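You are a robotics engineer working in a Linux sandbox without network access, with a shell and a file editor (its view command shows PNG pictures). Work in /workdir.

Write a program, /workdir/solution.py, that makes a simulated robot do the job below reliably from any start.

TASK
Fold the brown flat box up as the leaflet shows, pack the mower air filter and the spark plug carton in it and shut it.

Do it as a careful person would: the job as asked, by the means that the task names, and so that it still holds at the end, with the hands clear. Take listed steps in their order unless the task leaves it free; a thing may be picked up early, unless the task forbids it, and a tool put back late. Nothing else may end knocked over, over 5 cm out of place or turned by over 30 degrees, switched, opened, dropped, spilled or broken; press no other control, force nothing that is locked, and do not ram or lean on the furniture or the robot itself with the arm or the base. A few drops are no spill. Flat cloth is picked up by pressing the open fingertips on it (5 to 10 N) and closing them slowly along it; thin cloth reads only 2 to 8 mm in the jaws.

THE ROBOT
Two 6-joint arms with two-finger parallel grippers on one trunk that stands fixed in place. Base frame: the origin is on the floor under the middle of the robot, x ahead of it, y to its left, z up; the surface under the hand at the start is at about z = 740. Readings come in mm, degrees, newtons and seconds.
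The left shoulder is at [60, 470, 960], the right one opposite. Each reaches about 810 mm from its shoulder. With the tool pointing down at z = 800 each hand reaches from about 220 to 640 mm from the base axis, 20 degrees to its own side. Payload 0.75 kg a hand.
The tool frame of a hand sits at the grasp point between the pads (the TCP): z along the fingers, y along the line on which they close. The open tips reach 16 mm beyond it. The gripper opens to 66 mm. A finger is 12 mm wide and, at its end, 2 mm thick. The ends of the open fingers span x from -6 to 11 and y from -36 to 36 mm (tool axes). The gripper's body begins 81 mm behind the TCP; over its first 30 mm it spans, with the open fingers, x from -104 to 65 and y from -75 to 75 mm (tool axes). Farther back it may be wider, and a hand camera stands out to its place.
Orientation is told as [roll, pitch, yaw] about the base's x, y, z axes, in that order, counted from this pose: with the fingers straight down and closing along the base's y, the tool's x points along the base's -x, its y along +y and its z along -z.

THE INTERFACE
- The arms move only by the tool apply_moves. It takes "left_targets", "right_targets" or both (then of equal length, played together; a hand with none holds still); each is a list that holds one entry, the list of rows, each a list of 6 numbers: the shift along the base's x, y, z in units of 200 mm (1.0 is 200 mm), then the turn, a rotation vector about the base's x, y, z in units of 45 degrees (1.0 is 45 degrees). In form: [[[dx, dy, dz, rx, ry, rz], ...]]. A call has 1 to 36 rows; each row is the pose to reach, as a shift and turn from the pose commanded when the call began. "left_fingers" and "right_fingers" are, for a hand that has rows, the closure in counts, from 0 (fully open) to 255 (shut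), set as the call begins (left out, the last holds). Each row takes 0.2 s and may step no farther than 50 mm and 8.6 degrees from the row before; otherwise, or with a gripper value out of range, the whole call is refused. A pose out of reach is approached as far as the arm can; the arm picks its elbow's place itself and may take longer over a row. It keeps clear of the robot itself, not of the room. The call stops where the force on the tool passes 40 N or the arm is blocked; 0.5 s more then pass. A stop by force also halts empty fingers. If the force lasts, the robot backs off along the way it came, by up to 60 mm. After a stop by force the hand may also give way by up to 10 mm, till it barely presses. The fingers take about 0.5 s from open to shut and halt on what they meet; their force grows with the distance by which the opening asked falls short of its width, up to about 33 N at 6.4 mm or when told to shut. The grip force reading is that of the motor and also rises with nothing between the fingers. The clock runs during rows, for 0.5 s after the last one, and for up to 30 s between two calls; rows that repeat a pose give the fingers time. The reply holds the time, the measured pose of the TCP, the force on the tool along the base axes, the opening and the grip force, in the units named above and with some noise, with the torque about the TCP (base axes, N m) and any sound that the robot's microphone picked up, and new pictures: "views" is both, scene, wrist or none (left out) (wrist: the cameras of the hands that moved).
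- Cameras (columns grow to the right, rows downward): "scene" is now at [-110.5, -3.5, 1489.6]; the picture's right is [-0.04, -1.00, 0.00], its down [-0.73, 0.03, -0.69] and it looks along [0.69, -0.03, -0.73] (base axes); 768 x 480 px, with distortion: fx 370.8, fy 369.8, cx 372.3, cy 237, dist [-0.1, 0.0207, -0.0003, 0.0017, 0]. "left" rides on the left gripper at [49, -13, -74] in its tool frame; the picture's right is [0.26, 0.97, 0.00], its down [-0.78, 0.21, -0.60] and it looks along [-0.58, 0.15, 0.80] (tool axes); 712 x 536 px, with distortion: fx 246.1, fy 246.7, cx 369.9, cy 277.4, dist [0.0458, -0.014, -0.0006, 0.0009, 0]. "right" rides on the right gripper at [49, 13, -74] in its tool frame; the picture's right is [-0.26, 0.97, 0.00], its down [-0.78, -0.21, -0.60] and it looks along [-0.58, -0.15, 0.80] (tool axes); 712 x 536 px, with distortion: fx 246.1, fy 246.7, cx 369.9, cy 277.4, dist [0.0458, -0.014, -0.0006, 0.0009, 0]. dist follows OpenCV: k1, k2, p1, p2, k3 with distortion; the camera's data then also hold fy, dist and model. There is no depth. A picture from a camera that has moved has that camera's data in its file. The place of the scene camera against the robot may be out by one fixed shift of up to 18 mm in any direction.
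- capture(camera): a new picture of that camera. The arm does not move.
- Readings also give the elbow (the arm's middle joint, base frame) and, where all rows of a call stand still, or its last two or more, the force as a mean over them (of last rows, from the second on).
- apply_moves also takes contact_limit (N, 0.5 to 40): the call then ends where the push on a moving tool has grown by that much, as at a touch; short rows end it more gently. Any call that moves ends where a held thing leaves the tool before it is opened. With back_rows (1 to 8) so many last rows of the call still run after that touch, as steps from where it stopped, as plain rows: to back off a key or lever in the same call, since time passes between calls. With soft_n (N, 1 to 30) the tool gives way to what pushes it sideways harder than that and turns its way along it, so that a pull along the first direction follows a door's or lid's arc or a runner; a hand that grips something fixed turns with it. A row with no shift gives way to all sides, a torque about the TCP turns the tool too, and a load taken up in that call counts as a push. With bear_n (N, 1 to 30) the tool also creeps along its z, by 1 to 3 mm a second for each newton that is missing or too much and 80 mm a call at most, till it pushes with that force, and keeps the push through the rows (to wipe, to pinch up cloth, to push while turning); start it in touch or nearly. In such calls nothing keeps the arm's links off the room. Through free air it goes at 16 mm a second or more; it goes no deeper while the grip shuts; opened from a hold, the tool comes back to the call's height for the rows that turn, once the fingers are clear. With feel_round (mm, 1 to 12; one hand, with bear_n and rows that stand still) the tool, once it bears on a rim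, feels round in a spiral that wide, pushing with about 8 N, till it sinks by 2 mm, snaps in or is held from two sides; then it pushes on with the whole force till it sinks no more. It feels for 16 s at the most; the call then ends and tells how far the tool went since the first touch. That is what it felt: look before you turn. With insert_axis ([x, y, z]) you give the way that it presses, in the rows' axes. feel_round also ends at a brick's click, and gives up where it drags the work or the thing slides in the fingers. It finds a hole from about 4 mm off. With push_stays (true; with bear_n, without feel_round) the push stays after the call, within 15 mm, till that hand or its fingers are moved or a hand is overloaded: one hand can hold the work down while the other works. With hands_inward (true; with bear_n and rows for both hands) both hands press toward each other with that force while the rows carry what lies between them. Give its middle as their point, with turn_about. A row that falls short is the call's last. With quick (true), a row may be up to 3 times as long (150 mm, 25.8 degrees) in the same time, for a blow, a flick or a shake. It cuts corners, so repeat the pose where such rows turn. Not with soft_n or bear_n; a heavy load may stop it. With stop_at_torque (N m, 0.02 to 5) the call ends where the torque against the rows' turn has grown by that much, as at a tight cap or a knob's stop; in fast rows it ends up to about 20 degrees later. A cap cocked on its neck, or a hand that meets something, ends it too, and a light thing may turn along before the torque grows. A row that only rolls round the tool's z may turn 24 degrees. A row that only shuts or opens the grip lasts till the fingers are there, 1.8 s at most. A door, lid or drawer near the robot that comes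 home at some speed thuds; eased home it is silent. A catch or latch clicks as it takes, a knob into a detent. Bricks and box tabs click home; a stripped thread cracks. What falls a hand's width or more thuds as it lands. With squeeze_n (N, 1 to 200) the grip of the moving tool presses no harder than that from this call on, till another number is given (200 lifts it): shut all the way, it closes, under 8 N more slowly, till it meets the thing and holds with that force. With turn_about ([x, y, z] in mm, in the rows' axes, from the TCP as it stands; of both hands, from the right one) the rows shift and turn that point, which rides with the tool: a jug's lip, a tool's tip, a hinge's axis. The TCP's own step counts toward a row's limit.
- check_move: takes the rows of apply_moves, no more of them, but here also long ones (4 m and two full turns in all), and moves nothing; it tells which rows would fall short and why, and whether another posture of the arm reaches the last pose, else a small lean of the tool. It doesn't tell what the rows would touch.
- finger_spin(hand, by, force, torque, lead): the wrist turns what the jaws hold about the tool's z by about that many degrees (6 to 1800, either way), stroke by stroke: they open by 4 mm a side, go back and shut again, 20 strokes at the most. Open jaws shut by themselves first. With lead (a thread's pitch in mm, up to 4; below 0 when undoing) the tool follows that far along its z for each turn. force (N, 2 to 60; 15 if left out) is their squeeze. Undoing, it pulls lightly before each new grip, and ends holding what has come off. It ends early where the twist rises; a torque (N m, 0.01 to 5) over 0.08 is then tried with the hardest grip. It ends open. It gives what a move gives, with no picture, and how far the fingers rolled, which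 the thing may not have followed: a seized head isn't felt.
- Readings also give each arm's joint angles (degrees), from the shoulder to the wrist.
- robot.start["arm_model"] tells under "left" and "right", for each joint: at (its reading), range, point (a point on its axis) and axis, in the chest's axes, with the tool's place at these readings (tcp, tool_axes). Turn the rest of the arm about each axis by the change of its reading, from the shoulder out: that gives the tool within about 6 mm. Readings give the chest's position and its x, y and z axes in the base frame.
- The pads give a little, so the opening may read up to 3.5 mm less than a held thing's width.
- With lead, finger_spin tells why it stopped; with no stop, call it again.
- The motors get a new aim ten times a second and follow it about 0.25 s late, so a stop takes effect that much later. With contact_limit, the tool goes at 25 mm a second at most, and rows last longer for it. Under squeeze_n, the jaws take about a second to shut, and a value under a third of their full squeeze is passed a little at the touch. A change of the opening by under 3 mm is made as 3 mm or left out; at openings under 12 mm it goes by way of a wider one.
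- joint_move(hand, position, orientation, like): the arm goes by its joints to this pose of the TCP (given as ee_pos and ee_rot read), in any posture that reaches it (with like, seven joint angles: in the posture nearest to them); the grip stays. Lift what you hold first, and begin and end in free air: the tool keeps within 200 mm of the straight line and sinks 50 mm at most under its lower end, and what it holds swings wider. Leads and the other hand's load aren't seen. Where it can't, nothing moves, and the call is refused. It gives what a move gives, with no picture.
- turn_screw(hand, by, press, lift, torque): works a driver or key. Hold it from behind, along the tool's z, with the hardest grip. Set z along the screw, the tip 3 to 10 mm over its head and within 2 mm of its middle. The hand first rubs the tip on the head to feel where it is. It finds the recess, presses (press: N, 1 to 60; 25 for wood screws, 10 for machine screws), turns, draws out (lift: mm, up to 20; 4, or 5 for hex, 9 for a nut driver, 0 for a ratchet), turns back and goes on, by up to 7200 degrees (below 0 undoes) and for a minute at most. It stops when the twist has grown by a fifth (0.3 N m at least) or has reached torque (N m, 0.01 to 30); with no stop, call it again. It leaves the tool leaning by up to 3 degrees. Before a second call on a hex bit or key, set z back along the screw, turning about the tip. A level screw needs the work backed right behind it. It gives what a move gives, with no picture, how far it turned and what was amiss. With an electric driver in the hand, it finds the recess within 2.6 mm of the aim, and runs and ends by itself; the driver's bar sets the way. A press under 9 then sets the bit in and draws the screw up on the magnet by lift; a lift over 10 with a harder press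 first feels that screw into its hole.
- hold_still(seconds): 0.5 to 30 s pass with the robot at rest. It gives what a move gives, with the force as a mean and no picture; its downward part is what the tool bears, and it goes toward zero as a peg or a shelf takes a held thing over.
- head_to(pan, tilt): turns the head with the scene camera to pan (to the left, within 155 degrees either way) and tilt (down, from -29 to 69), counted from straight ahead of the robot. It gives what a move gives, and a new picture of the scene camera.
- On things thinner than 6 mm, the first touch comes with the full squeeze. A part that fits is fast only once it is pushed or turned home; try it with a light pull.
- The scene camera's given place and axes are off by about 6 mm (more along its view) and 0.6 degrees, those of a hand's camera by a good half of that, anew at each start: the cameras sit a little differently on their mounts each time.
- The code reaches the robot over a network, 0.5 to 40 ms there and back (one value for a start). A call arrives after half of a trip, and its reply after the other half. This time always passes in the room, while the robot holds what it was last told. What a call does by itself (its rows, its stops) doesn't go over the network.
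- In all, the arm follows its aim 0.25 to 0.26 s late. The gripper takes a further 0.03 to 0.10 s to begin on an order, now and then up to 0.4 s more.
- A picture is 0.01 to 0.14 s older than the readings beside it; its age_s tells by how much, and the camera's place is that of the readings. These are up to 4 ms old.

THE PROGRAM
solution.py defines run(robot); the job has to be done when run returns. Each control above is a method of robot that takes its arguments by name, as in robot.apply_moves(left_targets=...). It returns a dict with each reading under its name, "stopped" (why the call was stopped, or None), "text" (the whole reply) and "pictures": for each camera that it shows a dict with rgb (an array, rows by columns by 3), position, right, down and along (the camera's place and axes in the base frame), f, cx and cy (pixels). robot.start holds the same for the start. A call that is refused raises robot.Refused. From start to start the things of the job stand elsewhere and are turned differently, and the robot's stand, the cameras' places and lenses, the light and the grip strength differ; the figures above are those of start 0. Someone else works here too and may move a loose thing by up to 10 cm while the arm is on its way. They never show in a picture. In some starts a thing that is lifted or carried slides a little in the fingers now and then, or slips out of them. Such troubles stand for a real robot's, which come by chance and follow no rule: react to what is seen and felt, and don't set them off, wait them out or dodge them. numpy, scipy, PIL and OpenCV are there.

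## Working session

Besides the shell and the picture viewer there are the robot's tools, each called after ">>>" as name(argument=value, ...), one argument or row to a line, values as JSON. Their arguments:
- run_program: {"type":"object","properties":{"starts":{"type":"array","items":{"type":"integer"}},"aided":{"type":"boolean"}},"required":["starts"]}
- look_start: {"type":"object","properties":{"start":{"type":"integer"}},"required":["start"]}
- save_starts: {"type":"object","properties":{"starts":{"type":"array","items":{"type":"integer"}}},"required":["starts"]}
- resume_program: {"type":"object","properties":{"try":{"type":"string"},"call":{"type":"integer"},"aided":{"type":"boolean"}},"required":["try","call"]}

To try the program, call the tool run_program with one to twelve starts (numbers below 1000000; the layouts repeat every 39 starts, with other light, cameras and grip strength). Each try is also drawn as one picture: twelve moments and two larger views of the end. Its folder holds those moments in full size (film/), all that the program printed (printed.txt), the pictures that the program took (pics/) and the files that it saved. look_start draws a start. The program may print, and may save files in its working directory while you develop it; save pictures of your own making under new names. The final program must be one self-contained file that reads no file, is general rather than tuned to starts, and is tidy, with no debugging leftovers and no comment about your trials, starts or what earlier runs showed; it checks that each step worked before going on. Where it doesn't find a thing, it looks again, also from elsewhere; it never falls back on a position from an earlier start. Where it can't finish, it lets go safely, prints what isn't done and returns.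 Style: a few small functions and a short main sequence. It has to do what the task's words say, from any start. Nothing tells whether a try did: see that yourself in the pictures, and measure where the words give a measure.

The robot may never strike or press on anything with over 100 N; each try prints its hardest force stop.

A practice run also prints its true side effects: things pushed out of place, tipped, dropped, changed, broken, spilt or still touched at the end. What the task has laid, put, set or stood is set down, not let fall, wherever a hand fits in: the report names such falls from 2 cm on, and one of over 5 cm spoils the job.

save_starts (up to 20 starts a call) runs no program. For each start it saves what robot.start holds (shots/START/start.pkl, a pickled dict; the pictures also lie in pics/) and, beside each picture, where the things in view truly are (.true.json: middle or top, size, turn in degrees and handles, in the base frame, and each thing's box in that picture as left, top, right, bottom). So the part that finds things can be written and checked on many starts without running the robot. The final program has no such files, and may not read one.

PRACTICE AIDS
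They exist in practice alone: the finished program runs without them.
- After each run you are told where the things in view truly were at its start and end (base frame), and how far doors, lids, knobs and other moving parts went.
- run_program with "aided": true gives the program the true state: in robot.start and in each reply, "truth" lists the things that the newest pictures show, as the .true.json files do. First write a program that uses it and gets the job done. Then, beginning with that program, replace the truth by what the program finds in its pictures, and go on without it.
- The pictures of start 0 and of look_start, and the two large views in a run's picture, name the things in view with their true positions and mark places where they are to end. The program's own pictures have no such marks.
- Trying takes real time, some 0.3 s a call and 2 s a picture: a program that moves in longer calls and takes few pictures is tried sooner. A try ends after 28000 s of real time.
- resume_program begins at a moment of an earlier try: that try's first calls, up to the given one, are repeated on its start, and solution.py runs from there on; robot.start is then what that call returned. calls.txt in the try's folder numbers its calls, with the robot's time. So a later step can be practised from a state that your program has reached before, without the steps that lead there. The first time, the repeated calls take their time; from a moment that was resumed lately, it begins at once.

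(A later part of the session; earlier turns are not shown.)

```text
truly, at the start (base frame, mm): brown flat box middle [399.0, 117.0, 741.0], turned -10.0 degrees; mower air filter middle [489.0, -144.0, 750.0], turned -6.0 degrees; brown flat box inside top [399.0, 119.0, 743.0], turned -10.0 degrees; spark plug carton middle [402.0, -239.0, 751.0], turned 9.0 degrees; brown flat box inner wall middle [371.0, -42.0, 741.0], turned to 0.0 degrees (shut 90.0, open 0.0); brown flat box wall top middle [376.0, -15.0, 741.0], turned to -0.0 degrees (shut 90.0, open 0.0); brown flat box front wall middle [381.0, 13.0, 741.0], turned to -0.0 degrees (shut 90.0, open 0.0); brown flat box left front ear middle [266.0, 31.0, 741.0], turned to -0.0 degrees (shut 90.0, open 0.0); brown flat box left side middle [285.0, 137.0, 741.0], turned to 0.0 degrees (shut 90.0, open 0.0); brown flat box right front ear middle [495.0, -8.0, 741.0], turned to -0.0 degrees (shut 90.0, open 0.0); brown flat box left back ear middle [303.0, 241.0, 741.0], turned to 0.0 degrees (shut 90.0, open 0.0); brown flat box back wall middle [417.0, 222.0, 741.0], turned to -0.0 degrees (shut 90.0, open 0.0); brown flat box right side middle [513.0, 97.0, 741.0], turned to 0.0 degrees (shut 90.0, open 0.0); brown flat box left lid wing middle [331.0, 343.0, 741.0], turned to 0.0 degrees (shut 90.0, open 0.0); brown flat box right back ear middle [531.0, 202.0, 741.0], turned to 0.0 degrees (shut 90.0, open 0.0); brown flat box lid middle [435.0, 322.0, 741.0], turned to 0.0 degrees (shut 90.0, open 0.0)
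truly, at the end (base frame, mm): brown flat box middle [376.0, 39.0, 741.0], turned 1.0 degrees; mower air filter middle [399.0, 47.0, 753.0], turned -90.0 degrees; brown flat box inside top [376.0, 41.0, 743.0], turned 1.0 degrees; brown flat box back wall middle [375.0, 122.0, 766.0], turned to 88.0 degrees (shut 90.0, open 0.0); brown flat box right back ear middle [439.0, 118.0, 766.0], turned to 89.4 degrees (shut 90.0, open 0.0); brown flat box wall top middle [377.0, -39.0, 791.0], turned to 88.5 degrees (shut 90.0, open 0.0); brown flat box lid middle [376.0, 46.0, 788.0], turned to 94.0 degrees (shut 90.0, open 0.0); leaflet middle [682.0, 227.0, 873.0], turned -94.0 degrees; brown flat box front wall middle [377.0, -43.0, 766.0], turned to 89.4 degrees (shut 90.0, open 0.0); brown flat box left lid wing middle [290.0, 42.0, 769.0], turned to 93.6 degrees (shut 90.0, open 0.0); brown flat box inner wall middle [377.0, -36.0, 767.0], turned to 90.7 degrees (shut 90.0, open 0.0); brown flat box left side middle [284.0, 38.0, 766.0], turned to 89.5 degrees (shut 90.0, open 0.0); brown flat box right front ear middle [439.0, -39.0, 766.0], turned to 89.6 degrees (shut 90.0, open 0.0)
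truly, parts that move: brown flat box inner wall turns from 90 (shut) to 0 (open) degrees: 0 at the start, 0 to 108.3 on the way, 90.7 at the end; brown flat box wall top turns from 90 (shut) to 0 (open) degrees: -0 at the start, -0.1 to 97.3 on the way, 88.5 at the end; brown flat box front wall turns from 90 (shut) to 0 (open) degrees: -0 at the start, -1.9 to 92.6 on the way, 89.4 at the end; brown flat box left front ear turns from 90 (shut) to 0 (open) degrees: -0 at the start, -17.5 to 144.4 on the way, 89.6 at the end; brown flat box left side turns from 90 (shut) to 0 (open) degrees: 0 at the start, 0 to 142.4 on the way, 89.5 at the end; brown flat box right front ear turns from 90 (shut) to 0 (open) degrees: -0 at the start, -6.7 to 144.8 on the way, 89.6 at the end; brown flat box left back ear turns from 90 (shut) to 0 (open) degrees: 0 at the start, -17.4 to 154.8 on the way, 90.1 at the end; brown flat box back wall turns from 90 (shut) to 0 (open) degrees: -0 at the start, -1.7 to 90.5 on the way, 88 at the end
The box is folded, packed and shut.
```

```bash
cd /workdir; cp solution.py tmp/solution_079.py; rm -rf src_079; cp -r src src_079; cat dev/ends.py; python3 dev/ends.py 079; for d in runs/079_*; do echo "== $d"; cat $d/printed.txt | head -20; done
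```

```text
# ends.py run: packed tray and final scene picture of each try -> tmp/v.png
import cv2,numpy as np,glob,sys,os
tiles=[]
for d in sorted(glob.glob(f'/workdir/runs/{sys.argv[1]}_start*')):
    P=sorted(glob.glob(d+'/pics/*.png'),key=lambda f:int(os.path.basename(f).split('_')[0]))
    S=[f for f in P if 'scene' in f]
    pair=[]
    for f in (S[-4],S[-1]):
        im=cv2.imread(f)[120:320,240:540];im=cv2.resize(im,(270,180),interpolation=cv2.INTER_AREA);pair.append(im)
    t=np.hstack(pair);cv2.putText(t,d.split('start')[1],(3,18),0,0.6,(0,255,0),2);tiles.append(t)
while len(tiles)%3: tiles.append(np.zeros_like(tiles[0]))
cv2.imwrite('/workdir/tmp/v.png',np.vstack([np.hstack(tiles[i:i+3]) for i in range(0,len(tiles),3)]))
== runs/079_start235
The box is folded, packed and shut.
== runs/079_start238
The box is folded, packed and shut.
== runs/079_start241
The box is folded, packed and shut.
== runs/079_start244
The box is folded, packed and shut.
== runs/079_start247
The box is folded, packed and shut.
== runs/079_start250
The box is folded, packed and shut.
== runs/079_start253
The box is folded, packed and shut.
== runs/079_start256
The box is folded, packed and shut.
== runs/079_start259
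The box is folded, packed and shut.
== runs/079_start262
The box is folded, packed and shut.
== runs/079_start265
The box is folded, packed and shut.
== runs/079_start269
The box is folded, packed and shut.
```

View /workdir/tmp/v.png

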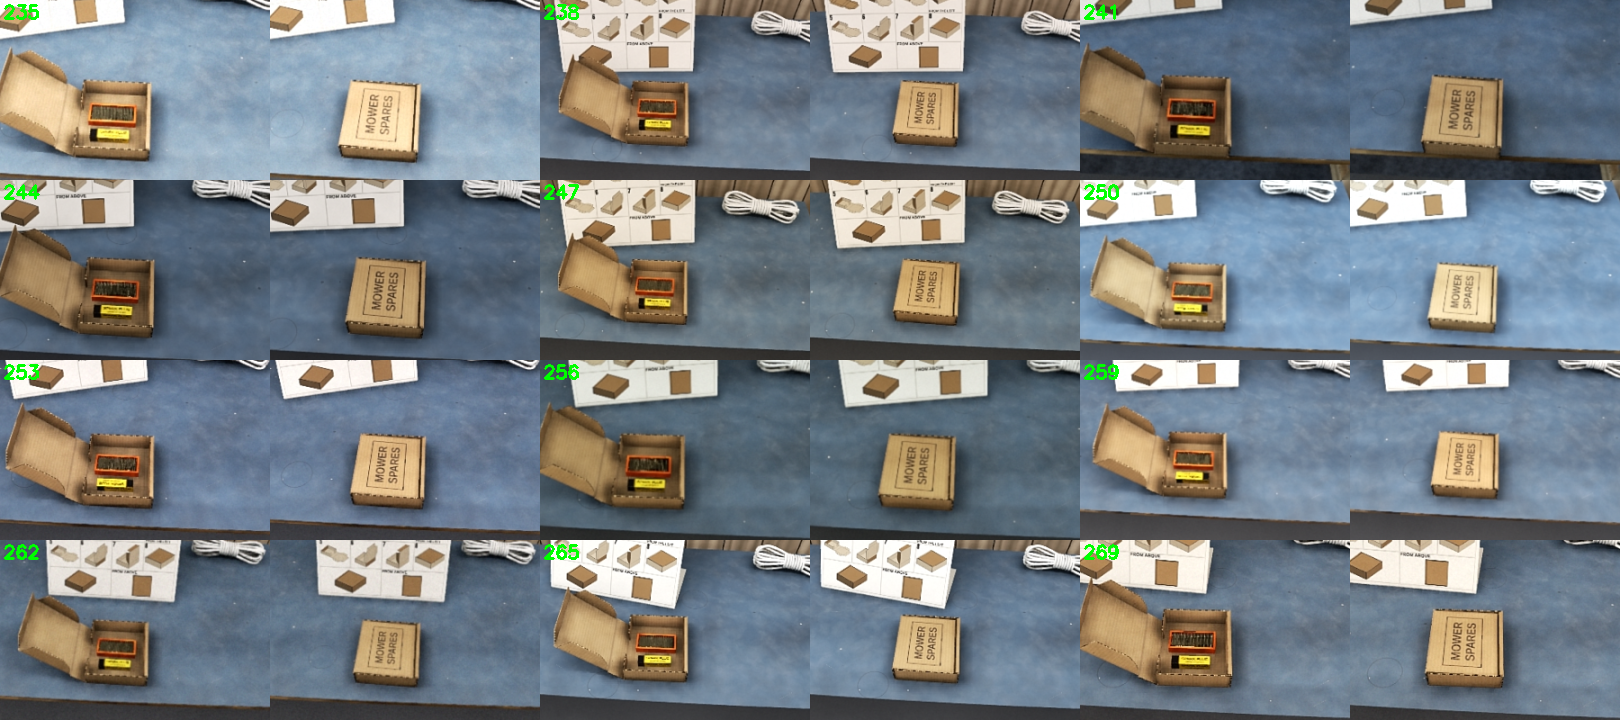

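```bash
cd /workdir; ls runs/079_start253; head -5 runs/079_start253/calls.txt; for s in 241 244 250 253 256 262; do echo "== $s"; grep -n -i "force\b\|stopp" runs/079_start$s/calls.txt | grep -i "stop" | cut -c1-260 | head -14; done
```

```text
calls.txt
film
film.png
pics
printed.txt
solution.py
1 2.4 s apply_moves
2 6.8 s apply_moves
3 8.1 s head_to
4 11.6 s apply_moves
5 11.7 s capture
== 241
== 244
== 250
== 253
== 256
== 262
```

```bash
cd /workdir; sed -n 1,420p solution.py
```

```text
"""Folds the flat mailer box, packs the air filter and the spark plug carton in it and shuts it.

The box is followed with a model of its panels that is fitted to the pictures. The same fit calibrates the arms,
whose readings are some degrees off. Lengths are in mm, angles in degrees and forces in newtons.
"""
import itertools
import re
from collections import namedtuple

import cv2
import numpy as np
from scipy.ndimage import gaussian_filter1d
from scipy.optimize import least_squares, minimize
from scipy.spatial.transform import Rotation

TABLE = 740.0
CARD = 3.0
X, Y, Z = np.eye(3)
inv = np.linalg.inv


class Trouble(Exception):
    """A step did not work and cannot be mended."""


# ---------------------------------------------------------------- geometry

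def sind(degrees):
    return np.sin(np.radians(degrees))


def cosd(degrees):
    return np.cos(np.radians(degrees))


def turn(axis, degrees):
    """Rotation matrix about an axis."""
    return from_rotvec(unit(axis) * degrees)


def pose(rotation=np.eye(3), position=(0, 0, 0)):
    frame = np.eye(4)
    frame[:3, :3], frame[:3, 3] = rotation, position
    return frame


def about(point, axis, degrees):
    """The motion that turns about an axis through a point."""
    rotation = turn(axis, degrees)
    return pose(rotation, point - rotation @ point)


def apply(frame, points):
    return np.asarray(points, float) @ frame[:3, :3].T + frame[:3, 3]


def unit(vector):
    vector = np.asarray(vector, float)
    return vector / np.linalg.norm(vector, axis=-1, keepdims=True)


def rotvec(rotation):
    return Rotation.from_matrix(rotation).as_rotvec(degrees=True)


def from_rotvec(degrees):
    return cv2.Rodrigues(np.radians(np.asarray(degrees, float)))[0]


def between(a, b, share):
    """The pose that lies this share of the way from a to b."""
    rotation = from_rotvec(rotvec(b[:3, :3] @ a[:3, :3].T) * share) @ a[:3, :3]
    return pose(rotation, a[:3, 3] + (b[:3, 3] - a[:3, 3]) * share)


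def gap(a, b):
    """Distance and angle between two poses."""
    return np.linalg.norm(a[:3, 3] - b[:3, 3]), np.linalg.norm(rotvec(b[:3, :3] @ a[:3, :3].T))


def shifted(frame, shift):
    return pose(position=shift) @ frame


def on_table(x, y, yaw):
    return pose(turn(Z, yaw), [x, y, TABLE])


def tool_frame(pointing, jaw):
    """The tool's turn with the fingers along `pointing` and its y as near to `jaw` as can be."""
    z = unit(pointing)
    y = unit(jaw - z * (z @ jaw))
    return pose(np.array([np.cross(y, z), y, z]).T)


def placed(frame, local, point):
    """The pose, turned as `frame`, that puts a point of the tool on a place."""
    return pose(frame[:3, :3], np.asarray(point, float) - frame[:3, :3] @ local)


# ---------------------------------------------------------------- the arms' kinematics

UPPER_ARM, UPPER_BEND, FOREARM, HAND = 305.9, 11.3, 300.0, 199.7
JOINT_LOW = np.array([-175.0, -104, 15, -175, -105, -175])
JOINT_HIGH = np.array([175.0, 70, 178, 175, 126, 175])
SIDE = {'left': 1, 'right': -1}
TOOL_DOWN = np.diag([-1.0, 1.0, -1.0])
PAD = np.array([3.8, 0, 16])  # the middle of the shut fingers' end, in the tool's frame
HAND_CORNERS = np.array([*itertools.product((-28, 28), (-75, 75), (-81, -111)),
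                         *itertools.product((65,), (-26, 26), (-70, -100)),
                         *itertools.product((-104,), (-23, 23), (-95, -160))], float)
TRUNK = 180.0  # the robot lets no part of a hand come nearer than this x


def shoulder(hand):
    return np.array([60.0, 470.0 * SIDE[hand], 960.0])


def chain(hand, q):
    """Tool pose, and a point and the axis of each joint, at the joint angles q."""
    s = SIDE[hand]
    r1 = turn(Z, -s * q[0])
    elbow = shoulder(hand) + r1 @ turn(Y, q[1] + UPPER_BEND) @ Z * UPPER_ARM
    r3 = r1 @ turn(Y, q[1] + q[2] - 90)
    wrist = elbow + r3 @ X * FOREARM
    r5 = r3 @ turn(X, -s * q[3]) @ turn(Y, q[4])
    r6 = r5 @ turn(X, -s * q[5])
    tool = pose(r6 @ turn(Y, 90), wrist + r6 @ X * HAND)
    points = np.array([shoulder(hand), shoulder(hand), elbow, wrist, wrist, wrist])
    axes = np.array([-s * Z, r1 @ Y, r1 @ Y, -s * r3 @ X, r5 @ Y, -s * r6 @ X])
    return tool, points, axes


def forward(hand, q):
    return chain(hand, q)[0]


def inverse(hand, tool, like=None):
    """Joint angles (elbow up) that reach a tool pose, nearest to `like`; None if it is too far."""
    s = SIDE[hand]
    arm = tool[:3, 3] - tool[:3, 2] * HAND - shoulder(hand)
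    reach = np.linalg.norm(arm)
    if reach > UPPER_ARM + FOREARM - 0.01:
        return None
    q1 = -s * np.degrees(np.arctan2(arm[1], arm[0]))
    inner = np.degrees(np.arccos((UPPER_ARM ** 2 + FOREARM ** 2 - reach ** 2) / (2 * UPPER_ARM * FOREARM)))
    lift = np.degrees(np.arcsin(FOREARM * np.sin(np.radians(inner)) / reach))
    q2 = np.degrees(np.arccos(arm[2] / reach)) - lift - UPPER_BEND
    q3 = 180 - inner + UPPER_BEND
    rest = (turn(Z, -s * q1) @ turn(Y, q2 + q3 - 90)).T @ tool[:3, :3] @ turn(Y, -90)
    q5 = np.degrees(np.arccos(np.clip(rest[0, 0], -1, 1)))
    q4 = -s * np.degrees(np.arctan2(rest[1, 0], -rest[2, 0]))
    q6 = -s * np.degrees(np.arctan2(rest[0, 1], rest[0, 2]))
    options = [np.array([q1, q2, q3, q4, q5, q6]),
               np.array([q1, q2, q3, q4 - 180 * np.sign(q4), -q5, q6 - 180 * np.sign(q6)])]
    if like is None:
        return options[0]
    for q in options:
        q[[3, 5]] += 360 * np.round((like[[3, 5]] - q[[3, 5]]) / 360)
    return min(options, key=lambda q: np.abs(q - like).sum())


def read_pose(reply, hand):
    rotation = Rotation.from_euler('xyz', reply[hand + '_ee_rot'], degrees=True).as_matrix()
    return pose(rotation @ TOOL_DOWN, reply[hand + '_ee_pos'])


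def read_joints(reply, hand):
    """The joint readings, refined by the tool's pose, which is read more finely."""
    rough = np.delete(np.array(reply[hand + '_joint angles'], float), 2)
    fine = inverse(hand, read_pose(reply, hand), rough)
    return rough if fine is None else fine


# ---------------------------------------------------------------- the box

def mirrored(half):
    return half + [(-x, y) for x, y in reversed(half)]


def box_panels():
    """name: (parent, point on the crease, crease axis, outline) in the flat box's frame: the origin is under
    the middle of the bottom, y points to the lid, and a positive angle folds a panel up."""
    panels = {
        'bottom': (None, (0, 0), X, mirrored([(91.5, -81.5), (91.5, 81.5)])),
        'front': ('bottom', (0, -81.5), -X, mirrored([(93.2, -130.5), (93.2, -87), (91.5, -81.5)])),
        'rim': ('front', (0, -130.5), -X, mirrored([(89, -137.3), (89, -130.5)])),
        'inner': ('rim', (0, -137.3), -X, mirrored([(33, -184.7), (34.7, -187.7), (66.3, -187.7), (68, -184.7),
                                                    (85.7, -184.7), (88.7, -137.3)])),
        'back': ('bottom', (0, 81.5), X, mirrored([(91.5, 81.5), (91.5, 130.5)])),
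        'lid': ('back', (0, 130.5), X, mirrored([(88.3, 130.5), (88.3, 283.5)])),
        'flap': ('lid', (0, 283.5), X, mirrored([(82.7, 283.5), (71, 324.3)])),
    }
    for s, tag in ((1, '+'), (-1, '-')):
        def sided(outline):
            return [(s * x, y) for x, y in outline][::s]
        panels['side' + tag] = ('bottom', (s * 91.5, 0), -s * Y,
                                sided([(91.5, -78.3), (140.7, -78.3), (140.7, 78.3), (91.5, 78.3)]))
        panels['front ear' + tag] = ('side' + tag, (0, -78.3), -X,
                                     sided([(95, -138.3), (128.7, -138.3), (138.7, -118.3), (138.7, -78.3), (95, -78.3)]))
        panels['back ear' + tag] = ('side' + tag, (0, 78.3), X,
                                    sided([(95, 78.3), (138.7, 78.3), (138.7, 114.3), (128.7, 134.3), (95, 134.3)]))
        panels['wing' + tag] = ('lid', (s * 87, 0), -s * Y,
                                sided([(88.3, 136.7), (98, 140), (106, 146), (113, 154), (121, 167), (128.3, 181),
                                       (128.3, 261), (88.3, 276)]))
    return {name: (parent, np.array([*point, CARD / 2]), axis, np.array(outline, float))
            for name, (parent, point, axis, outline) in panels.items()}


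PANELS = box_panels()
CREASES = list(PANELS)[1:]


def panel_frames(folds):
    """For each panel the motion from its flat place to its folded one."""
    frames = {None: np.eye(4)}
    for name, (parent, point, axis, _) in PANELS.items():
        frames[name] = frames[parent] @ about(point, axis, folds.get(name, 0.0))
    return frames


def crease_frame(name, along=0.0):
    """A frame on a flat panel's crease, in the box's frame: x points out over the panel, z up."""
    _, point, axis, _ = PANELS[name]
    outward = np.cross(Z, axis)
    return pose(np.array([outward, np.cross(Z, outward), Z]).T, point + np.abs(axis) * along)


def on_card(name, y, **folds):
    """A point (box frame) on a panel's outer face, in the middle of the box's width, from its y on the flat box."""
    return apply(panel_frames(folds)[name], [0, y, 0])


# ---------------------------------------------------------------- seeing the box

DECK = (168.0, 900.0)  # x and z of the front edge of the robot's own deck


class View:
    """An undistorted picture with the robot's deck blacked out, and the camera's pose as it was read."""

    def __init__(self, camera, reply):
        picture = reply['pictures'][camera]
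        self.name, self.reply = camera, reply
        self.matrix = np.array([[picture['f'], 0, picture['cx']],
                                [0, picture.get('fy', picture['f']), picture['cy']], [0, 0, 1]])
        rgb, dist = np.ascontiguousarray(picture['rgb']), np.array(picture.get('dist', np.zeros(5)), float)
        self.rgb = cv2.GaussianBlur(cv2.undistort(rgb, self.matrix, dist).astype(np.float32), (0, 0), 0.7)
        axes = np.array([picture['right'], picture['down'], picture['along']], float).T
        self.pose = pose(Rotation.from_matrix(axes).as_matrix(), picture['position'])
        if self.pose[2, 3] > DECK[1]:
            everywhere = np.dstack(np.indices(rgb.shape[:2])[::-1])
            self.rgb[self.places(self.pose, everywhere, DECK[1])[..., 0] < DECK[0]] = 0

    def pixels(self, camera, points):
        """The pixels of points, which are given in the same frame as the camera's pose."""
        image = apply(inv(camera), points) @ self.matrix.T
        return image[..., :2] / np.maximum(image[..., 2:], 1.0)

    def places(self, camera, pixels, height):
        """The base x, y at which the rays through pixels come down to a height."""
        rays = np.insert(pixels, 2, 1, -1) @ inv(self.matrix).T @ camera[:3, :3].T
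        return camera[:2, 3] + rays[..., :2] * (height - camera[2, 3]) / np.minimum(rays[..., 2:], -1e-3)

    def colours(self, pixels):
        pixels = pixels.astype(np.float32)
        return cv2.remap(self.rgb, pixels[..., 0], pixels[..., 1], cv2.INTER_LINEAR)

    def profiles(self, pixels, normals, offsets):
        """The colours along short lines across edges."""
        lines = pixels[:, None] + normals[:, None] * np.asarray(offsets, float)[:, None]
        return self.colours(lines) if len(lines) else np.zeros((0, len(offsets), 3))

    def plan(self, camera, height, cell):
        """The picture as a plan of a level plane over the table, and the base x, y of each of its cells."""
        grid = np.stack(np.meshgrid(np.arange(60, 800, cell), np.arange(-520, 700, cell), indexing='ij'), -1)
        return self.colours(self.pixels(camera, np.dstack([grid, np.full(grid.shape[:2], height)]))), grid


def warmth(rgb):
    """Above zero on brown card, below zero on the blue table."""
    return (rgb[..., 0] - rgb[..., 2]) / (rgb.sum(-1) + 30)


def is_card(rgb):
    return rgb[..., 0] - rgb[..., 2] > np.clip(0.06 * rgb.sum(-1), 15, 32)


def is_table(rgb):
    return (warmth(rgb) < -0.02) & (rgb.sum(-1) > 110)


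def inside(outline, points):
    """Which points lie inside a polygon."""
    a, b = outline, np.roll(outline, -1, 0)
    x, y = points[:, :1], points[:, 1:2]
    crossing = (a[:, 1] > y) != (b[:, 1] > y)
    cut = a[:, 0] + (y - a[:, 1]) * (b[:, 0] - a[:, 0]) / (b[:, 1] - a[:, 1] + 1e-12)
    return (crossing & (x < cut)).sum(1) % 2 == 1


def first_hits(frames, eye, points):
    """For the rays from the eye through the points: the first panel met (-1: none) and how far past the point."""
    nearest, panel = np.full(len(points), np.inf), np.full(len(points), -1)
    lengths = np.linalg.norm(points - eye, axis=1)
    for index, (name, (_, _, _, outline)) in enumerate(PANELS.items()):
        back = inv(frames[name])
        origin = apply(back, eye)
        rays = apply(back, points) - origin
        for level in (0.0, CARD):
            share = (level - origin[2]) / (rays[:, 2] + 1e-12)
            past = (share - 1) * lengths
            hit = (share > 0) & (past < nearest) & inside(outline, origin[:2] + rays[:, :2] * share[:, None])
            nearest[hit], panel[hit] = past[hit], index
    return panel, nearest


def edge_samples(spacing=5.0):
    """Points along all panels' edges in the flat box: panel index, point, outward normal."""
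    owners, points, normals = [], [], []
    for index, (_, _, _, outline) in enumerate(PANELS.values()):
        for a, b in zip(outline, np.roll(outline, -1, 0)):
            count = int(np.linalg.norm(b - a) / spacing)
            along = unit(b - a)
            for share in (np.arange(count) + 0.5) / max(count, 1):
                owners.append(index)
                points.append([*(a + (b - a) * share), CARD / 2])
                normals.append([along[1], -along[0], 0])
    return np.array(owners), np.array(points), np.array(normals)


EDGE_OWNER, EDGE_POINT, EDGE_NORMAL = edge_samples()
Edges = namedtuple('Edges', 'owners flat pixels normals outer')


def folded(owners, flat, folds):
    """Where points of the flat box's panels lie when it is folded."""
    frames = panel_frames(folds)
    stack = np.array([frames[name] for name in PANELS])[owners]
    return np.einsum('nij,nj->ni', stack[:, :3, :3], flat) + stack[:, :3, 3]


def visible_edges(view, camera, folds):
    """The edge points that a camera (pose in the box's frame) sees: their panel, their place on the flat box,
    their pixel, their outward direction in the picture, and whether they belong to the box's outline."""
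    points, eye, frames = folded(EDGE_OWNER, EDGE_POINT, folds), camera[:3, 3], panel_frames(folds)
    outward, face = (folded(EDGE_OWNER, EDGE_POINT + step, folds) - points for step in (EDGE_NORMAL, Z))
    along = np.cross(face, outward)
    across = unit(np.cross(along, points - eye))
    across *= np.sign((across * outward).sum(1, keepdims=True))
    lift = np.sign((across * face).sum(1, keepdims=True)) * CARD / 2
    points = points + face * lift
    pixels, depth = view.pixels(camera, points), (points - eye) @ camera[:3, 2:3]
    normals = unit((view.pixels(camera, points + along) - pixels)[:, ::-1] * [1, -1] + 1e-9)
    normals *= np.sign(((view.pixels(camera, points + across) - pixels) * normals).sum(1, keepdims=True))
    margin = across * np.maximum(2.0, 2.5 * depth / view.matrix[0, 0])
    front, _ = first_hits(frames, eye, points - margin)
    behind, past = first_hits(frames, eye, points + margin)
    height, width = view.rgb.shape[:2]
    good = ((depth[:, 0] > 25) & (pixels > 3).all(1) & (pixels < [width - 4, height - 4]).all(1)
            & (front == EDGE_OWNER) & (behind != EDGE_OWNER) & (past > -2))
    return Edges(*(part[good] for part in (EDGE_OWNER, EDGE_POINT + Z * lift, pixels, normals, behind < 0)))


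def peak(slope, best):
    """Sub-pixel place of each row's maximum near the column `best`."""
    rows, best = np.arange(len(best)), np.clip(best, 1, slope.shape[1] - 2)
    low, top, high = slope[rows, best - 1], slope[rows, best], slope[rows, best + 1]
    return best + np.clip(0.5 * (high - low) / np.maximum(2 * top - low - high, 1e-3), -1, 1)


def find_outline(view, edges, reach):
    """How many pixels along each normal the card ends and the table begins (nan where that is not seen)."""
    offsets = np.arange(-reach - 5, reach + 6.0)
    rgb = view.profiles(edges.pixels, edges.normals, offsets)
    signal = rgb[..., 0] - rgb[..., 2]
    slope = signal[:, 4:-6] - signal[:, 6:-4]
    likely = is_card(rgb[:, 2:-8]) & is_table(rgb[:, 8:-2]) & (rgb[:, 10:].sum(-1) > 110)
    score = np.where(likely, slope / (1 + (offsets[5:-5] / reach) ** 2), 0)
    return np.where(score.max(1) > 4, peak(slope, score.argmax(1)) - reach, np.nan)


def support(view, edges, reach=0):
    """For each edge point and each pixel that it may lie off along its normal, up to `reach`:
    up to 1 where the picture shows an edge, -1 where it contradicts."""
    rgb = view.profiles(edges.pixels, edges.normals, np.arange(-reach - 3, reach + 4))
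    warm, light, card, table = warmth(rgb), np.log(rgb.sum(-1) + 30), is_card(rgb), is_table(rgb)
    wrong = table[:, :-6] | np.where(edges.outer[:, None], card[:, 6:], table[:, 6:])
    step = np.abs(light[:, 2:-4] - light[:, 4:-2]) + 3 * np.abs(warm[:, 2:-4] - warm[:, 4:-2])
    return np.where(wrong, -1, np.tanh(step / 0.3) * (card[:, :-6] | card[:, 2:-4]))


def search_box(view, camera, folds, cell=4.0, half=105):
    """Rough x, y and turn of a box that is folded like this, wherever it is in a picture; None if it is not there."""
    rgb, grid = view.plan(camera, TABLE + CARD, cell)
    evidence = np.pad((is_card(rgb) & (rgb.sum(-1) > 150)).astype(np.float32) - is_table(rgb), half)
    frames, eye, best = panel_frames(folds), camera[:3, 3] - [370, 120, TABLE], (0.4, None)
    for yaw in range(-180, 180, 3):
        shape = np.zeros((2 * half + 1,) * 2, np.uint8)
        for name, (_, _, _, outline) in PANELS.items():
            rays = apply(pose(turn(Z, yaw)) @ frames[name], np.pad(outline, ((0, 0), (0, 1)))) - eye
            corners = (eye - rays * eye[2] / rays[:, 2:])[:, 1::-1] / cell + half
            cv2.fillPoly(shape, [np.round(corners).astype(np.int32)], 1)
        stencil = 2.0 * shape - cv2.dilate(shape, np.ones((7, 7), np.uint8))
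        score = cv2.matchTemplate(evidence, stencil.astype(np.float32), cv2.TM_CCORR) / shape.sum()
        if score.max() > best[0]:
            best = (score.max(), [*grid[np.unravel_index(score.argmax(), score.shape)], yaw])
    return best[1]


def finger_outline():
    """Points on the open fingertips' outline in the tool's frame, with the outline's direction and outer side."""
    points = []
    for s in (1, -1):
        points += [([x, s * 33, 16], X, Z) for x in np.linspace(0.8, 6.8, 6)]
        for d in np.linspace(4, 28, 9):
            points.append(([-1.2 - 0.18 * d, s * 33, 16 - d], [-0.18, 0, -1], -X))
            points.append(([8.85 + 0.2 * d, s * (34 + 0.42 * d), 16 - d], [0.2, s * 0.42, -1], X + s * Y))
    return np.array(points, float).transpose(1, 0, 2)
```

```bash
cd /workdir; sed -n 420,860p solution.py
```

```text
def mount_shift(view):
    """How far a hand's camera sits from its nominal mount, from where it sees the open fingertips; None if unclear."""
    points, along, outward = finger_outline()
    mount, shift = inv(read_pose(view.reply, view.name)) @ view.pose, np.zeros(3)

    def pixels(shift, extra=0):
        return view.pixels(mount, points + extra - shift)

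    for reach in (22, 14, 8, 4, 4):
        start = pixels(shift)
        normals = unit((pixels(shift, along) - start)[:, ::-1] * [1, -1])
        normals *= np.sign(((pixels(shift, outward) - start) * normals).sum(1, keepdims=True))
        light = view.profiles(start, normals, np.arange(-reach - 1, reach + 2)).sum(-1)
        slope = light[:, 2:] - light[:, :-2]
        best = (slope / (light[:, 1:-1] + 100)).argmax(1)
        target = start + normals * (peak(slope, best) - reach)[:, None]
        fit = least_squares(lambda x: np.r_[((pixels(x) - target) * normals).sum(1), x / 6], shift, loss='soft_l1')
        shift = fit.x
    return shift if np.median(np.abs(fit.fun)) < 1.3 else None


class Belief:
    """A Kalman filter over what is only roughly known: the joints' zero errors, the cameras' mounts,
    the box's place on the table and the angles of its creases."""

    SURE = 1e-3
    SPREAD = {'left joints': [1.2] * 3 + [3.0] * 3, 'left mount': [3.0] * 3 + [0.25] * 3,
              'right joints': [1.2] * 3 + [3.0] * 3, 'right mount': [3.0] * 3 + [0.25] * 3,
              'scene mount': [12.0] * 3 + [0.6] * 3, 'jitter': [0.6] * 3 + [0.15] * 3, 'box': [20.0, 20.0, 4.0],
              **dict.fromkeys(CREASES, [SURE])}

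    def __init__(self):
        ends = np.cumsum([len(spread) for spread in self.SPREAD.values()])
        self.at = {key: np.arange(end - len(spread), end) for (key, spread), end in zip(self.SPREAD.items(), ends)}
        self.forget()

    def forget(self):
        self.cov = np.diag(np.concatenate(list(self.SPREAD.values())) ** 2)
        self.x = np.zeros(len(self.cov))

    def __getitem__(self, key):
        values = self.x[self.at[key]]
        return values[0] if len(values) == 1 else values

    def expect(self, key, value, spread):
        """Replaces what is known about a quantity."""
        at = self.at[key]
        self.x[at] = value
        self.cov[at, :] = self.cov[:, at] = 0
        self.cov[at, at] = np.square(spread)

    def box(self, x=None):
        return on_table(*(self.x if x is None else x)[self.at['box']])

    def folds(self, x=None):
        return {name: (self.x if x is None else x)[self.at[name][0]] for name in CREASES}

    def panel(self, name):
        """The motion from a panel's place in the flat box to its place in the room."""
        return self.box() @ panel_frames(self.folds())[name]

    def camera(self, view, x=None):
        """The true pose of the camera that took a picture."""
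        x, name = self.x if x is None else x, view.name
        error = x[self.at[name + ' mount']] + x[self.at['jitter']] * (name != 'scene')
        error = pose(from_rotvec(error[3:]), error[:3])
        if name == 'scene':
            return view.pose @ error
        joints = read_joints(view.reply, name) + x[self.at[name + ' joints']]
        return forward(name, joints) @ error @ inv(read_pose(view.reply, name)) @ view.pose

    def edges(self, view, x):
        return visible_edges(view, inv(self.box(x)) @ self.camera(view, x), self.folds(x))

    def slopes(self, view, x, edges, which):
        """How many pixels the edges move along their normals with some entries of the state x."""
        slopes = np.zeros((len(edges.pixels), len(x)))
        for i in which:
            near = x + np.eye(len(x))[i] * 0.01
            points = folded(edges.owners, edges.flat, self.folds(near))
            pixels = view.pixels(inv(self.box(near)) @ self.camera(view, near), points)
            slopes[:, i] = ((pixels - edges.pixels) * edges.normals).sum(1) / 0.01
        return slopes

    def suits(self, views):
        """Whether the pictures show the box as it is believed to be."""
        scores = np.concatenate([support(view, self.edges(view, self.x)) for view in views])
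        return (scores > 0.4).sum() > max(50, 4 * (scores < 0).sum())

    def votes(self, view, x, shifts):
        """The support that a picture gives to the state x with the box moved by each of the shifts."""
        edges = self.edges(view, x)
        slopes = self.slopes(view, x, edges, self.at['box'])[:, self.at['box']]
        scores = gaussian_filter1d(support(view, edges, 60), 0.6 if view.name == 'scene' else 1.2)
        columns = np.clip(shifts @ slopes.T + 60.5, 0, 120).astype(int)
        return scores[np.arange(len(scores)), columns].sum(1)

    def scan(self, views, choices, step, count):
        """Tries the given angles on some creases, with the box moved and turned by up to `count` steps each way,
        and expects what suits the pictures best."""
        shifts = np.array(list(itertools.product(range(-count, count + 1), repeat=3))) * [step, step, step / 4]
        which, tried = [self.at[name][0] for name in choices], []
        for angles in itertools.product(*choices.values()):
            x = self.x.copy()
            x[which] = angles
            merit = sum(self.votes(view, x, shifts) for view in views) - 0.2 * np.linalg.norm(shifts, axis=1)
            tried.append((merit.max() - 0.04 * np.abs(x - self.x).sum(), angles, shifts[merit.argmax()]))
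        _, angles, shift = max(tried, key=lambda trial: trial[0])
        self.expect('box', self['box'] + shift, [1.5, 1.5, 0.5])
        for name, angle in zip(choices, angles):
            self.expect(name, angle, 2.5)

    def measure(self, view, x, reach):
        """For the outline's points that a picture shows within `reach` mm of where the state x puts them:
        how many pixels off they are, how that changes with the state, and the reach in pixels."""
        edges = self.edges(view, x)
        distance = np.linalg.norm(self.box(x)[:3, 3] - self.camera(view, x)[:3, 3])
        reach = max(2, round(reach * view.matrix[0, 0] / distance))
        offsets = find_outline(view, edges, reach)
        slopes = self.slopes(view, x, edges, np.flatnonzero(np.diag(self.cov) > 2 * self.SURE ** 2))
        found = edges.outer & ~np.isnan(offsets)
        return offsets[found], slopes[found], np.full(found.sum(), reach)

    def update(self, views, reaches):
        """Fits the box's outline to pictures, looking ever less far for it."""
        self.expect('jitter', 0.0, self.SPREAD['jitter'])
        prior, x = inv(self.cov), self.x.copy()
        for reach in reaches:
            offsets, slopes, spans = map(np.concatenate, zip(*(self.measure(view, x, reach) for view in views)))
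            step = np.zeros(len(x))
            for scale in spans / np.arange(1, 6)[:, None]:
                weight = 1 / (1 + ((offsets - slopes @ step) / scale) ** 2) ** 2 / (scale + 1) ** 2
                information = prior + slopes.T @ (slopes * weight[:, None])
                step = np.linalg.solve(information, slopes.T @ (weight * offsets) + prior @ (self.x - x))
            x = x + step
        self.x, self.cov = x, inv(information)


# ---------------------------------------------------------------- moving

COMPLIANCE = np.array([0.37, 0.2, 0.22, 0.6, 0.4, 0.6])  # degrees that each joint gives for 1 N m
CLEAR = TABLE + 110  # a height for the fingertips that clears the box while its lid lies flat
OVERVIEW = TABLE + 170  # a height for the fingertips from which the hand's camera sees the box well


def joint_torques(hand, joints, force, point=(0, 0, 0), torque=(0, 0, 0)):
    """The torque (N m) on each joint from a force at a point of the tool, and from a torque on it."""
    tool, points, axes = chain(hand, joints)
    return np.cross(axes, apply(tool, point) - points) @ force / 1000 + axes @ torque


def gravity(hand, joints):
    """Roughly the torque (N m) that the arm's weight puts on each joint."""
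    tool, points, axes = chain(hand, joints)
    masses = ((0.8, (points[0] + points[2]) / 2, 1), (0.9, (points[2] + points[3]) / 2, 2),
              (0.9, apply(tool, [-10, 0, -110]), 5))
    return np.array([sum(mass * np.cross(centre - points[j], -Z) @ axes[j] / 102
                         for mass, centre, last in masses if j <= last) for j in range(6)])


def jacobian(hand, joints):
    """The tool's shift (base axes) and turn (its own axes) for one degree of each joint."""
    tool, points, axes = chain(hand, joints)
    return np.vstack([np.radians(np.cross(axes, tool[:3, 3] - points)).T, (axes @ tool[:3, :3]).T])


def tip(opening, finger):
    """The end of one finger (-1 or 1) in the tool's frame."""
    return PAD + Y * finger * (opening / 2 + 2)


def raised(tool, height=CLEAR):
    return shifted(tool, Z * max(0.0, height - apply(tool, PAD)[2]))


def home(hand):
    return pose(TOOL_DOWN, [340, 400 * SIDE[hand], 1000])


def bearing(force):
    """The options of a move that keeps pressing straight down."""
    return dict(press=force, bear_n=force, push_stays=True, insert_axis=[0, 0, -1])


def sample(start, waypoints, speed):
    """Poses, one for each row, along straight lines through the waypoints at `speed` mm a row, easing in at the end."""
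    corners = [start, *waypoints]
    lengths = [max(d / speed, a / min(5.5, speed * 0.5), 1e-6) for d, a in map(gap, corners, corners[1:])]
    marks = np.r_[0, np.cumsum(lengths)]
    easing = [d / speed for d in (1.5, 5, 12, 24) if d / speed < min(1.6, marks[-1] * 0.8) and speed > 3]
    steady = marks[-1] - max(easing, default=0)
    times = np.r_[np.linspace(0, steady, int(np.ceil(steady)) + 1)[1:], marks[-1] - np.array([0, *easing][-2::-1])]
    legs = np.clip(np.searchsorted(marks, times) - 1, 0, len(lengths) - 1)
    return [between(corners[i], corners[i + 1], (t - marks[i]) / lengths[i]) for i, t in zip(legs, times)]


class Arm:
    """One arm. Its joints come to rest off their command, by a bias, a sag under the arm's weight and a play from
    friction. A Kalman filter learns these, and the error of `aim`, the commanded pose; the rows make up for them."""

    def __init__(self, hand, belief, reply):
        self.hand, self.belief, self.contact, self.carrying = hand, belief, PAD, False
        self.lag = np.array([[-0.1, 0, 0, 0, -0.1, 0], [0, 0.2, 0.06, 0.6, 0.3, 0], [0.15, 1.0, 0.45, 0.2, 0.2, 0.2]])
        self.cov = np.diag(np.r_[[0.1, 0.3, 0.3, 0.1, 0.1, 0.1], [0, 0.05, 0.08, 0.2, 0.2, 0],
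                                 [0.05, 0.2, 0.15, 0.07, 0.07, 0.07], np.zeros(6)] ** 2)
        self.read(reply)
        self.restart()

    def read(self, reply):
        hand = self.hand
        self.joints, self.opening = read_joints(reply, hand), reply[hand + '_grip_width']
        self.strain = joint_torques(hand, self.joints, reply[hand + '_contact_force'], torque=reply[hand + '_torque'])

    def restart(self):
        """At the start and after a stop, the command is known only from where the arm stands and how it strains."""
        self.wanted, self.way, self.travel, self.press = self.joints, np.zeros(6), np.zeros(6), 0.0
        behind = (self.lag * self.causes(self.joints)).sum(0) + COMPLIANCE * self.strain
        self.aim = forward(self.hand, self.joints - behind)
        self.cov[18:, :] = self.cov[:, 18:] = 0
        self.cov[18:, 18:] = np.diag([2.5, 2.5, 3, 0.5, 0.5, 0.3]) ** 2

    def causes(self, joints):
        return np.array([np.ones(6), gravity(self.hand, joints), -self.way * max(0.45, 1 - self.press / 30)])

    def tool(self):
        """Where the tool truly is."""
        return forward(self.hand, self.joints + self.belief[self.hand + ' joints'])

    def goal(self):
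        """Where the tool was last asked to be."""
        return forward(self.hand, self.wanted + self.belief[self.hand + ' joints'])

    def reading(self, tool, like=None, margin=3.0):
        """The joint readings at a true tool pose; None if it is out of the joints' range."""
        zero = self.belief[self.hand + ' joints']
        joints = inverse(self.hand, tool, None if like is None else like + zero)
        if joints is not None and (JOINT_LOW + margin < joints - zero).all() and (joints - zero < JOINT_HIGH - margin).all():
            return joints - zero
        return None

    def room(self, tool):
        """How far the robot reckons the hand to be from its trunk at this pose."""
        return apply(forward(self.hand, self.reading(tool)), HAND_CORNERS)[:, 0].min() - TRUNK

    def reaches(self, *tools):
        """Whether the arm can take all these poses with room to spare and its wrist bent."""
        return all((joints := self.reading(tool, margin=12)) is not None and joints[4] > 20 and self.room(tool) > 8
                   for tool in tools)

    def nearest_x(self, y):
        """How near to the trunk the hand can work on the table when it is upright and its jaws close along x."""
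        return 274 - self.room(placed(tool_frame(-Z, X), PAD, [260, y, TABLE]))

    def course(self, waypoints, speed):
        """The joint readings, one for each row, along a path of true tool poses; with more rows where a nearly
        straight wrist has to roll far."""
        course, last, ahead = [self.wanted], self.goal(), sample(self.goal(), waypoints, speed)
        while ahead:
            joints = self.reading(ahead[0], course[-1])
            if joints is not None and np.abs(joints - course[-1]).max() < 18:
                course.append(joints)
                last = ahead.pop(0)
            elif joints is not None and max(gap(last, ahead[0])) > 0.1:
                ahead.insert(0, between(last, ahead[0], 0.5))
            else:
                raise Trouble(f'the {self.hand} arm cannot follow its path at {last[:3, 3].round()}')
        return course[1:]

    def rows(self, course, press):
        """The rows for a course of joint readings, while the point `contact` bears down with `press` newtons."""
        start, rows = self.aim, []
        for joints in course:
            step = joints - self.wanted
            self.travel = np.where(step * self.travel >= 0, self.travel + step, step)
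            self.way = np.clip(self.way + step / 0.12, -1, 1)
            self.cov[range(6), range(6)] += np.array([1, 6, 6, 2, 3, 2]) ** 2 * 1e-4 * min(np.abs(step[:5]).max(), 3)
            self.wanted = joints
            self.press += np.clip(press - self.press, -8, 5)
            give = COMPLIANCE * joint_torques(self.hand, joints, -Z * self.press, self.contact)
            aim = forward(self.hand, joints + give - (self.lag * self.causes(joints)).sum(0))
            distance, angle = gap(self.aim, aim)
            self.aim = between(self.aim, aim, 1 / max(1, distance / 49, angle / 8.4))
            rows.append([*(self.aim[:3, 3] - start[:3, 3]) / 200, *rotvec(self.aim[:3, :3] @ start[:3, :3].T) / 45])
        return rows

    def learn(self):
        """After a move through free air: learns from the joints that moved how far they trail."""
        moved = (np.abs(self.way) == 1) & (np.abs(self.travel) > 0.2)
        sent, causes = inverse(self.hand, self.aim, self.joints), self.causes(self.joints)
        if sent is None or not moved.any():
            return
        slopes = np.hstack([*map(np.diag, causes), np.linalg.pinv(jacobian(self.hand, sent))])[moved]
        surprise = (self.joints - sent - (self.lag * causes).sum(0))[moved]
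        gain = self.cov @ slopes.T @ inv(slopes @ self.cov @ slopes.T + np.eye(moved.sum()) * 0.07 ** 2)
        change = gain @ surprise
        self.cov -= gain @ slopes @ self.cov
        self.lag += change[:18].reshape(3, 6)
        self.lag[2] = np.clip(self.lag[2], 0.05, 2.0)
        self.aim = shifted(self.aim @ pose(from_rotvec(change[21:])), change[18:21])


class Rig:
    """The robot with what is known about it and about the box."""

    def __init__(self, robot):
        self.robot, self.reply, self.belief, self.clicks = robot, robot.start, Belief(), 0
        self.arms = {hand: Arm(hand, self.belief, robot.start) for hand in SIDE}
        self.left, self.right = self.arms.values()

    def take(self, reply):
        self.reply = reply
        self.clicks += str(reply.get('heard')).count('click')
        for arm in self.arms.values():
            arm.read(reply)

    def view(self, camera):
        return View(camera, {**self.reply, **self.robot.capture(camera=camera)})

    def wait(self, seconds):
        self.take(self.robot.hold_still(seconds=seconds))

    def play(self, hand, course, fingers=None, free=True, press=0.0, **options):
        """Plays a course of joint readings. Returns False if it was stopped."""
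        arm, slips = self.arms[hand], 0
        course = course + course[-1:] * max(1, int(abs(press - arm.press) / 5) + 2 - len(course))
        if fingers is not None:
            options[hand + '_fingers'] = int(round(np.interp(fingers, [0, 66], [255, 0])))
        while course:
            self.take(self.robot.apply_moves(**{hand + '_targets': [arm.rows(course[:36], press)]}, **options))
            stop, played = self.reply['stopped'] or '', 36
            if stop or 'out of reach' in self.reply['text']:
                for each in self.arms.values() if stop else [arm]:
                    each.restart()
                row = re.search(r'row (\d+).*left the tool', stop)
                if not row or arm.carrying or slips > 2:
                    return False
                played, slips, arm.press = max(int(row[1]) - 1, 0), slips + 1, press  # card slid off a finger
            course = course[played:]
        if free and not press:
            arm.learn()
        return True

    def move(self, hand, *waypoints, speed=28.0, settle=None, **options):
        """Moves the tool through true poses; with `settle`, goes on until it is that near to the last one."""
        arm = self.arms[hand]
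        course = arm.course(waypoints, speed)
        done = self.play(hand, course, **options)
        for _ in range(4 if done and settle else 0):
            if gap(arm.tool(), arm.goal())[0] < settle:
                break
            arm.wanted = arm.joints
            self.play(hand, course[-1:])
        return done

    def swing(self, hand, tool, *onward, **options):
        """Goes to a pose in free air by turning each joint evenly, never below its lower end; then straight on."""
        start, end = self.arms[hand].wanted + self.belief[hand + ' joints'], inverse(hand, tool)
        if end is None:
            raise Trouble(f'the {hand} arm cannot reach {tool[:3, 3].round()}')
        path = [forward(hand, start + (end - start) * share) for share in np.linspace(0, 1, 11)]
        floor = min(apply(path[0], PAD)[2], apply(tool, PAD)[2])
        return self.move(hand, *[raised(step, floor) for step in path[1:]], *onward, **options)

    def park(self, *hands):
        for hand in hands:
            if gap(self.arms[hand].goal(), home(hand))[0] > 20:
                self.swing(hand, home(hand))

    def bear(self, hand, tool, contact, force, opening):
        """Sets a point of the tool down on what lies under it at this pose, and bears on it."""
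        self.arms[hand].contact = contact
        self.swing(hand, raised(tool), shifted(tool, Z * 30), fingers=opening)
        self.move(hand, shifted(tool, Z * 6), settle=2.0)
        self.move(hand, tool, speed=3, free=False)
        self.move(hand, tool, press=force)

    def lift_off(self, hand, height=45.0):
        """Ends a press by going straight up."""
        self.move(hand, shifted(self.arms[hand].goal(), Z * height), speed=10, free=False)
        self.arms[hand].restart()


# ---------------------------------------------------------------- finding the box and getting to know the arms

def survey_pose(rig, hand, lean, swing, roll):
    """A tool pose from which the hand's camera sees the flat box, leaning less where the wrist would be straight."""
    middle = apply(rig.belief.box(), [0, 20 + 50 * SIDE[hand], 0])
    heading = unit((middle - shoulder(hand)) * [1, 1, 0])
    across = np.cross(Z, heading)
    pointing = turn(heading, swing * SIDE[hand]) @ turn(across, -lean) @ -Z
    frame = tool_frame(pointing, turn(Z, roll * SIDE[hand]) @ across)
    sight = frame[:3, :3] @ unit([-0.25, 0, 1])
    place = middle - sight * 130 / -sight[2]
    place[0] = np.clip(place[0], 290 + 120 * pointing[0], 440)
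    while (joints := inverse(hand, shifted(frame, place))) is None or joints[2] < 40:
        place = place + unit((shoulder(hand) - place) * [0.3, 1, 0]) * 10
    if lean > 0 and (joints[4] < 28 or abs(joints[3]) > 80):
        return survey_pose(rig, hand, lean - 5, swing, roll)
    return shifted(frame, place)


def calibrate(rig, hand):
    """Learns an arm's zero errors and its camera's mount from pictures of the flat box and the fingertips."""
    views, suited = [], 0
    for angles in ((10, 0, 20), (45, 25, -50), (20, -25, 70), (35, 0, 0), (0, 15, -20)):
        rig.swing(hand, survey_pose(rig, hand, *angles))
        views.append(rig.view(hand))
    rig.park(hand)
    shifts = [shift for shift in map(mount_shift, views) if shift is not None]
    if not shifts:
        return False
    rig.belief.expect(hand + ' mount', [*np.median(shifts, 0), 0, 0, 0], [0.7, 0.7, 1.0, 0.25, 0.25, 0.25])
    for count, view in enumerate(views):
        rig.belief.update([view], (38, 24, 12, 6, 3, 3) if count < 3 else (12, 6, 3, 3))
        suited += rig.belief.suits([view])
    return suited >= 3


def survey(rig):
    """Finds the flat box and learns the arms' and cameras' errors from it. It must lie still all the while."""
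    belief = rig.belief
    rig.park(*SIDE)
    for pan, tilt in ((3, 54), (3, 52), (15, 54), (-10, 48)):
        belief.forget()
        view = View('scene', rig.robot.head_to(pan=pan, tilt=tilt))
        place = search_box(view, view.pose, {})
        if place is None:
            continue
        belief.expect('box', place, [20, 20, 4])
        belief.update([view], (28, 18, 12, 7, 7))
        if all(calibrate(rig, hand) and belief.suits([rig.view('scene')]) for hand in SIDE):
            for key in ('left joints', 'left mount', 'right joints', 'right mount'):
                belief.expect(key, belief[key], belief.SURE)
            return
    raise Trouble('the flat box is not found')


def refit(belief, views, choices):
    """Fits the box to pictures, choosing among the given angles for some creases; says whether the result suits."""
```

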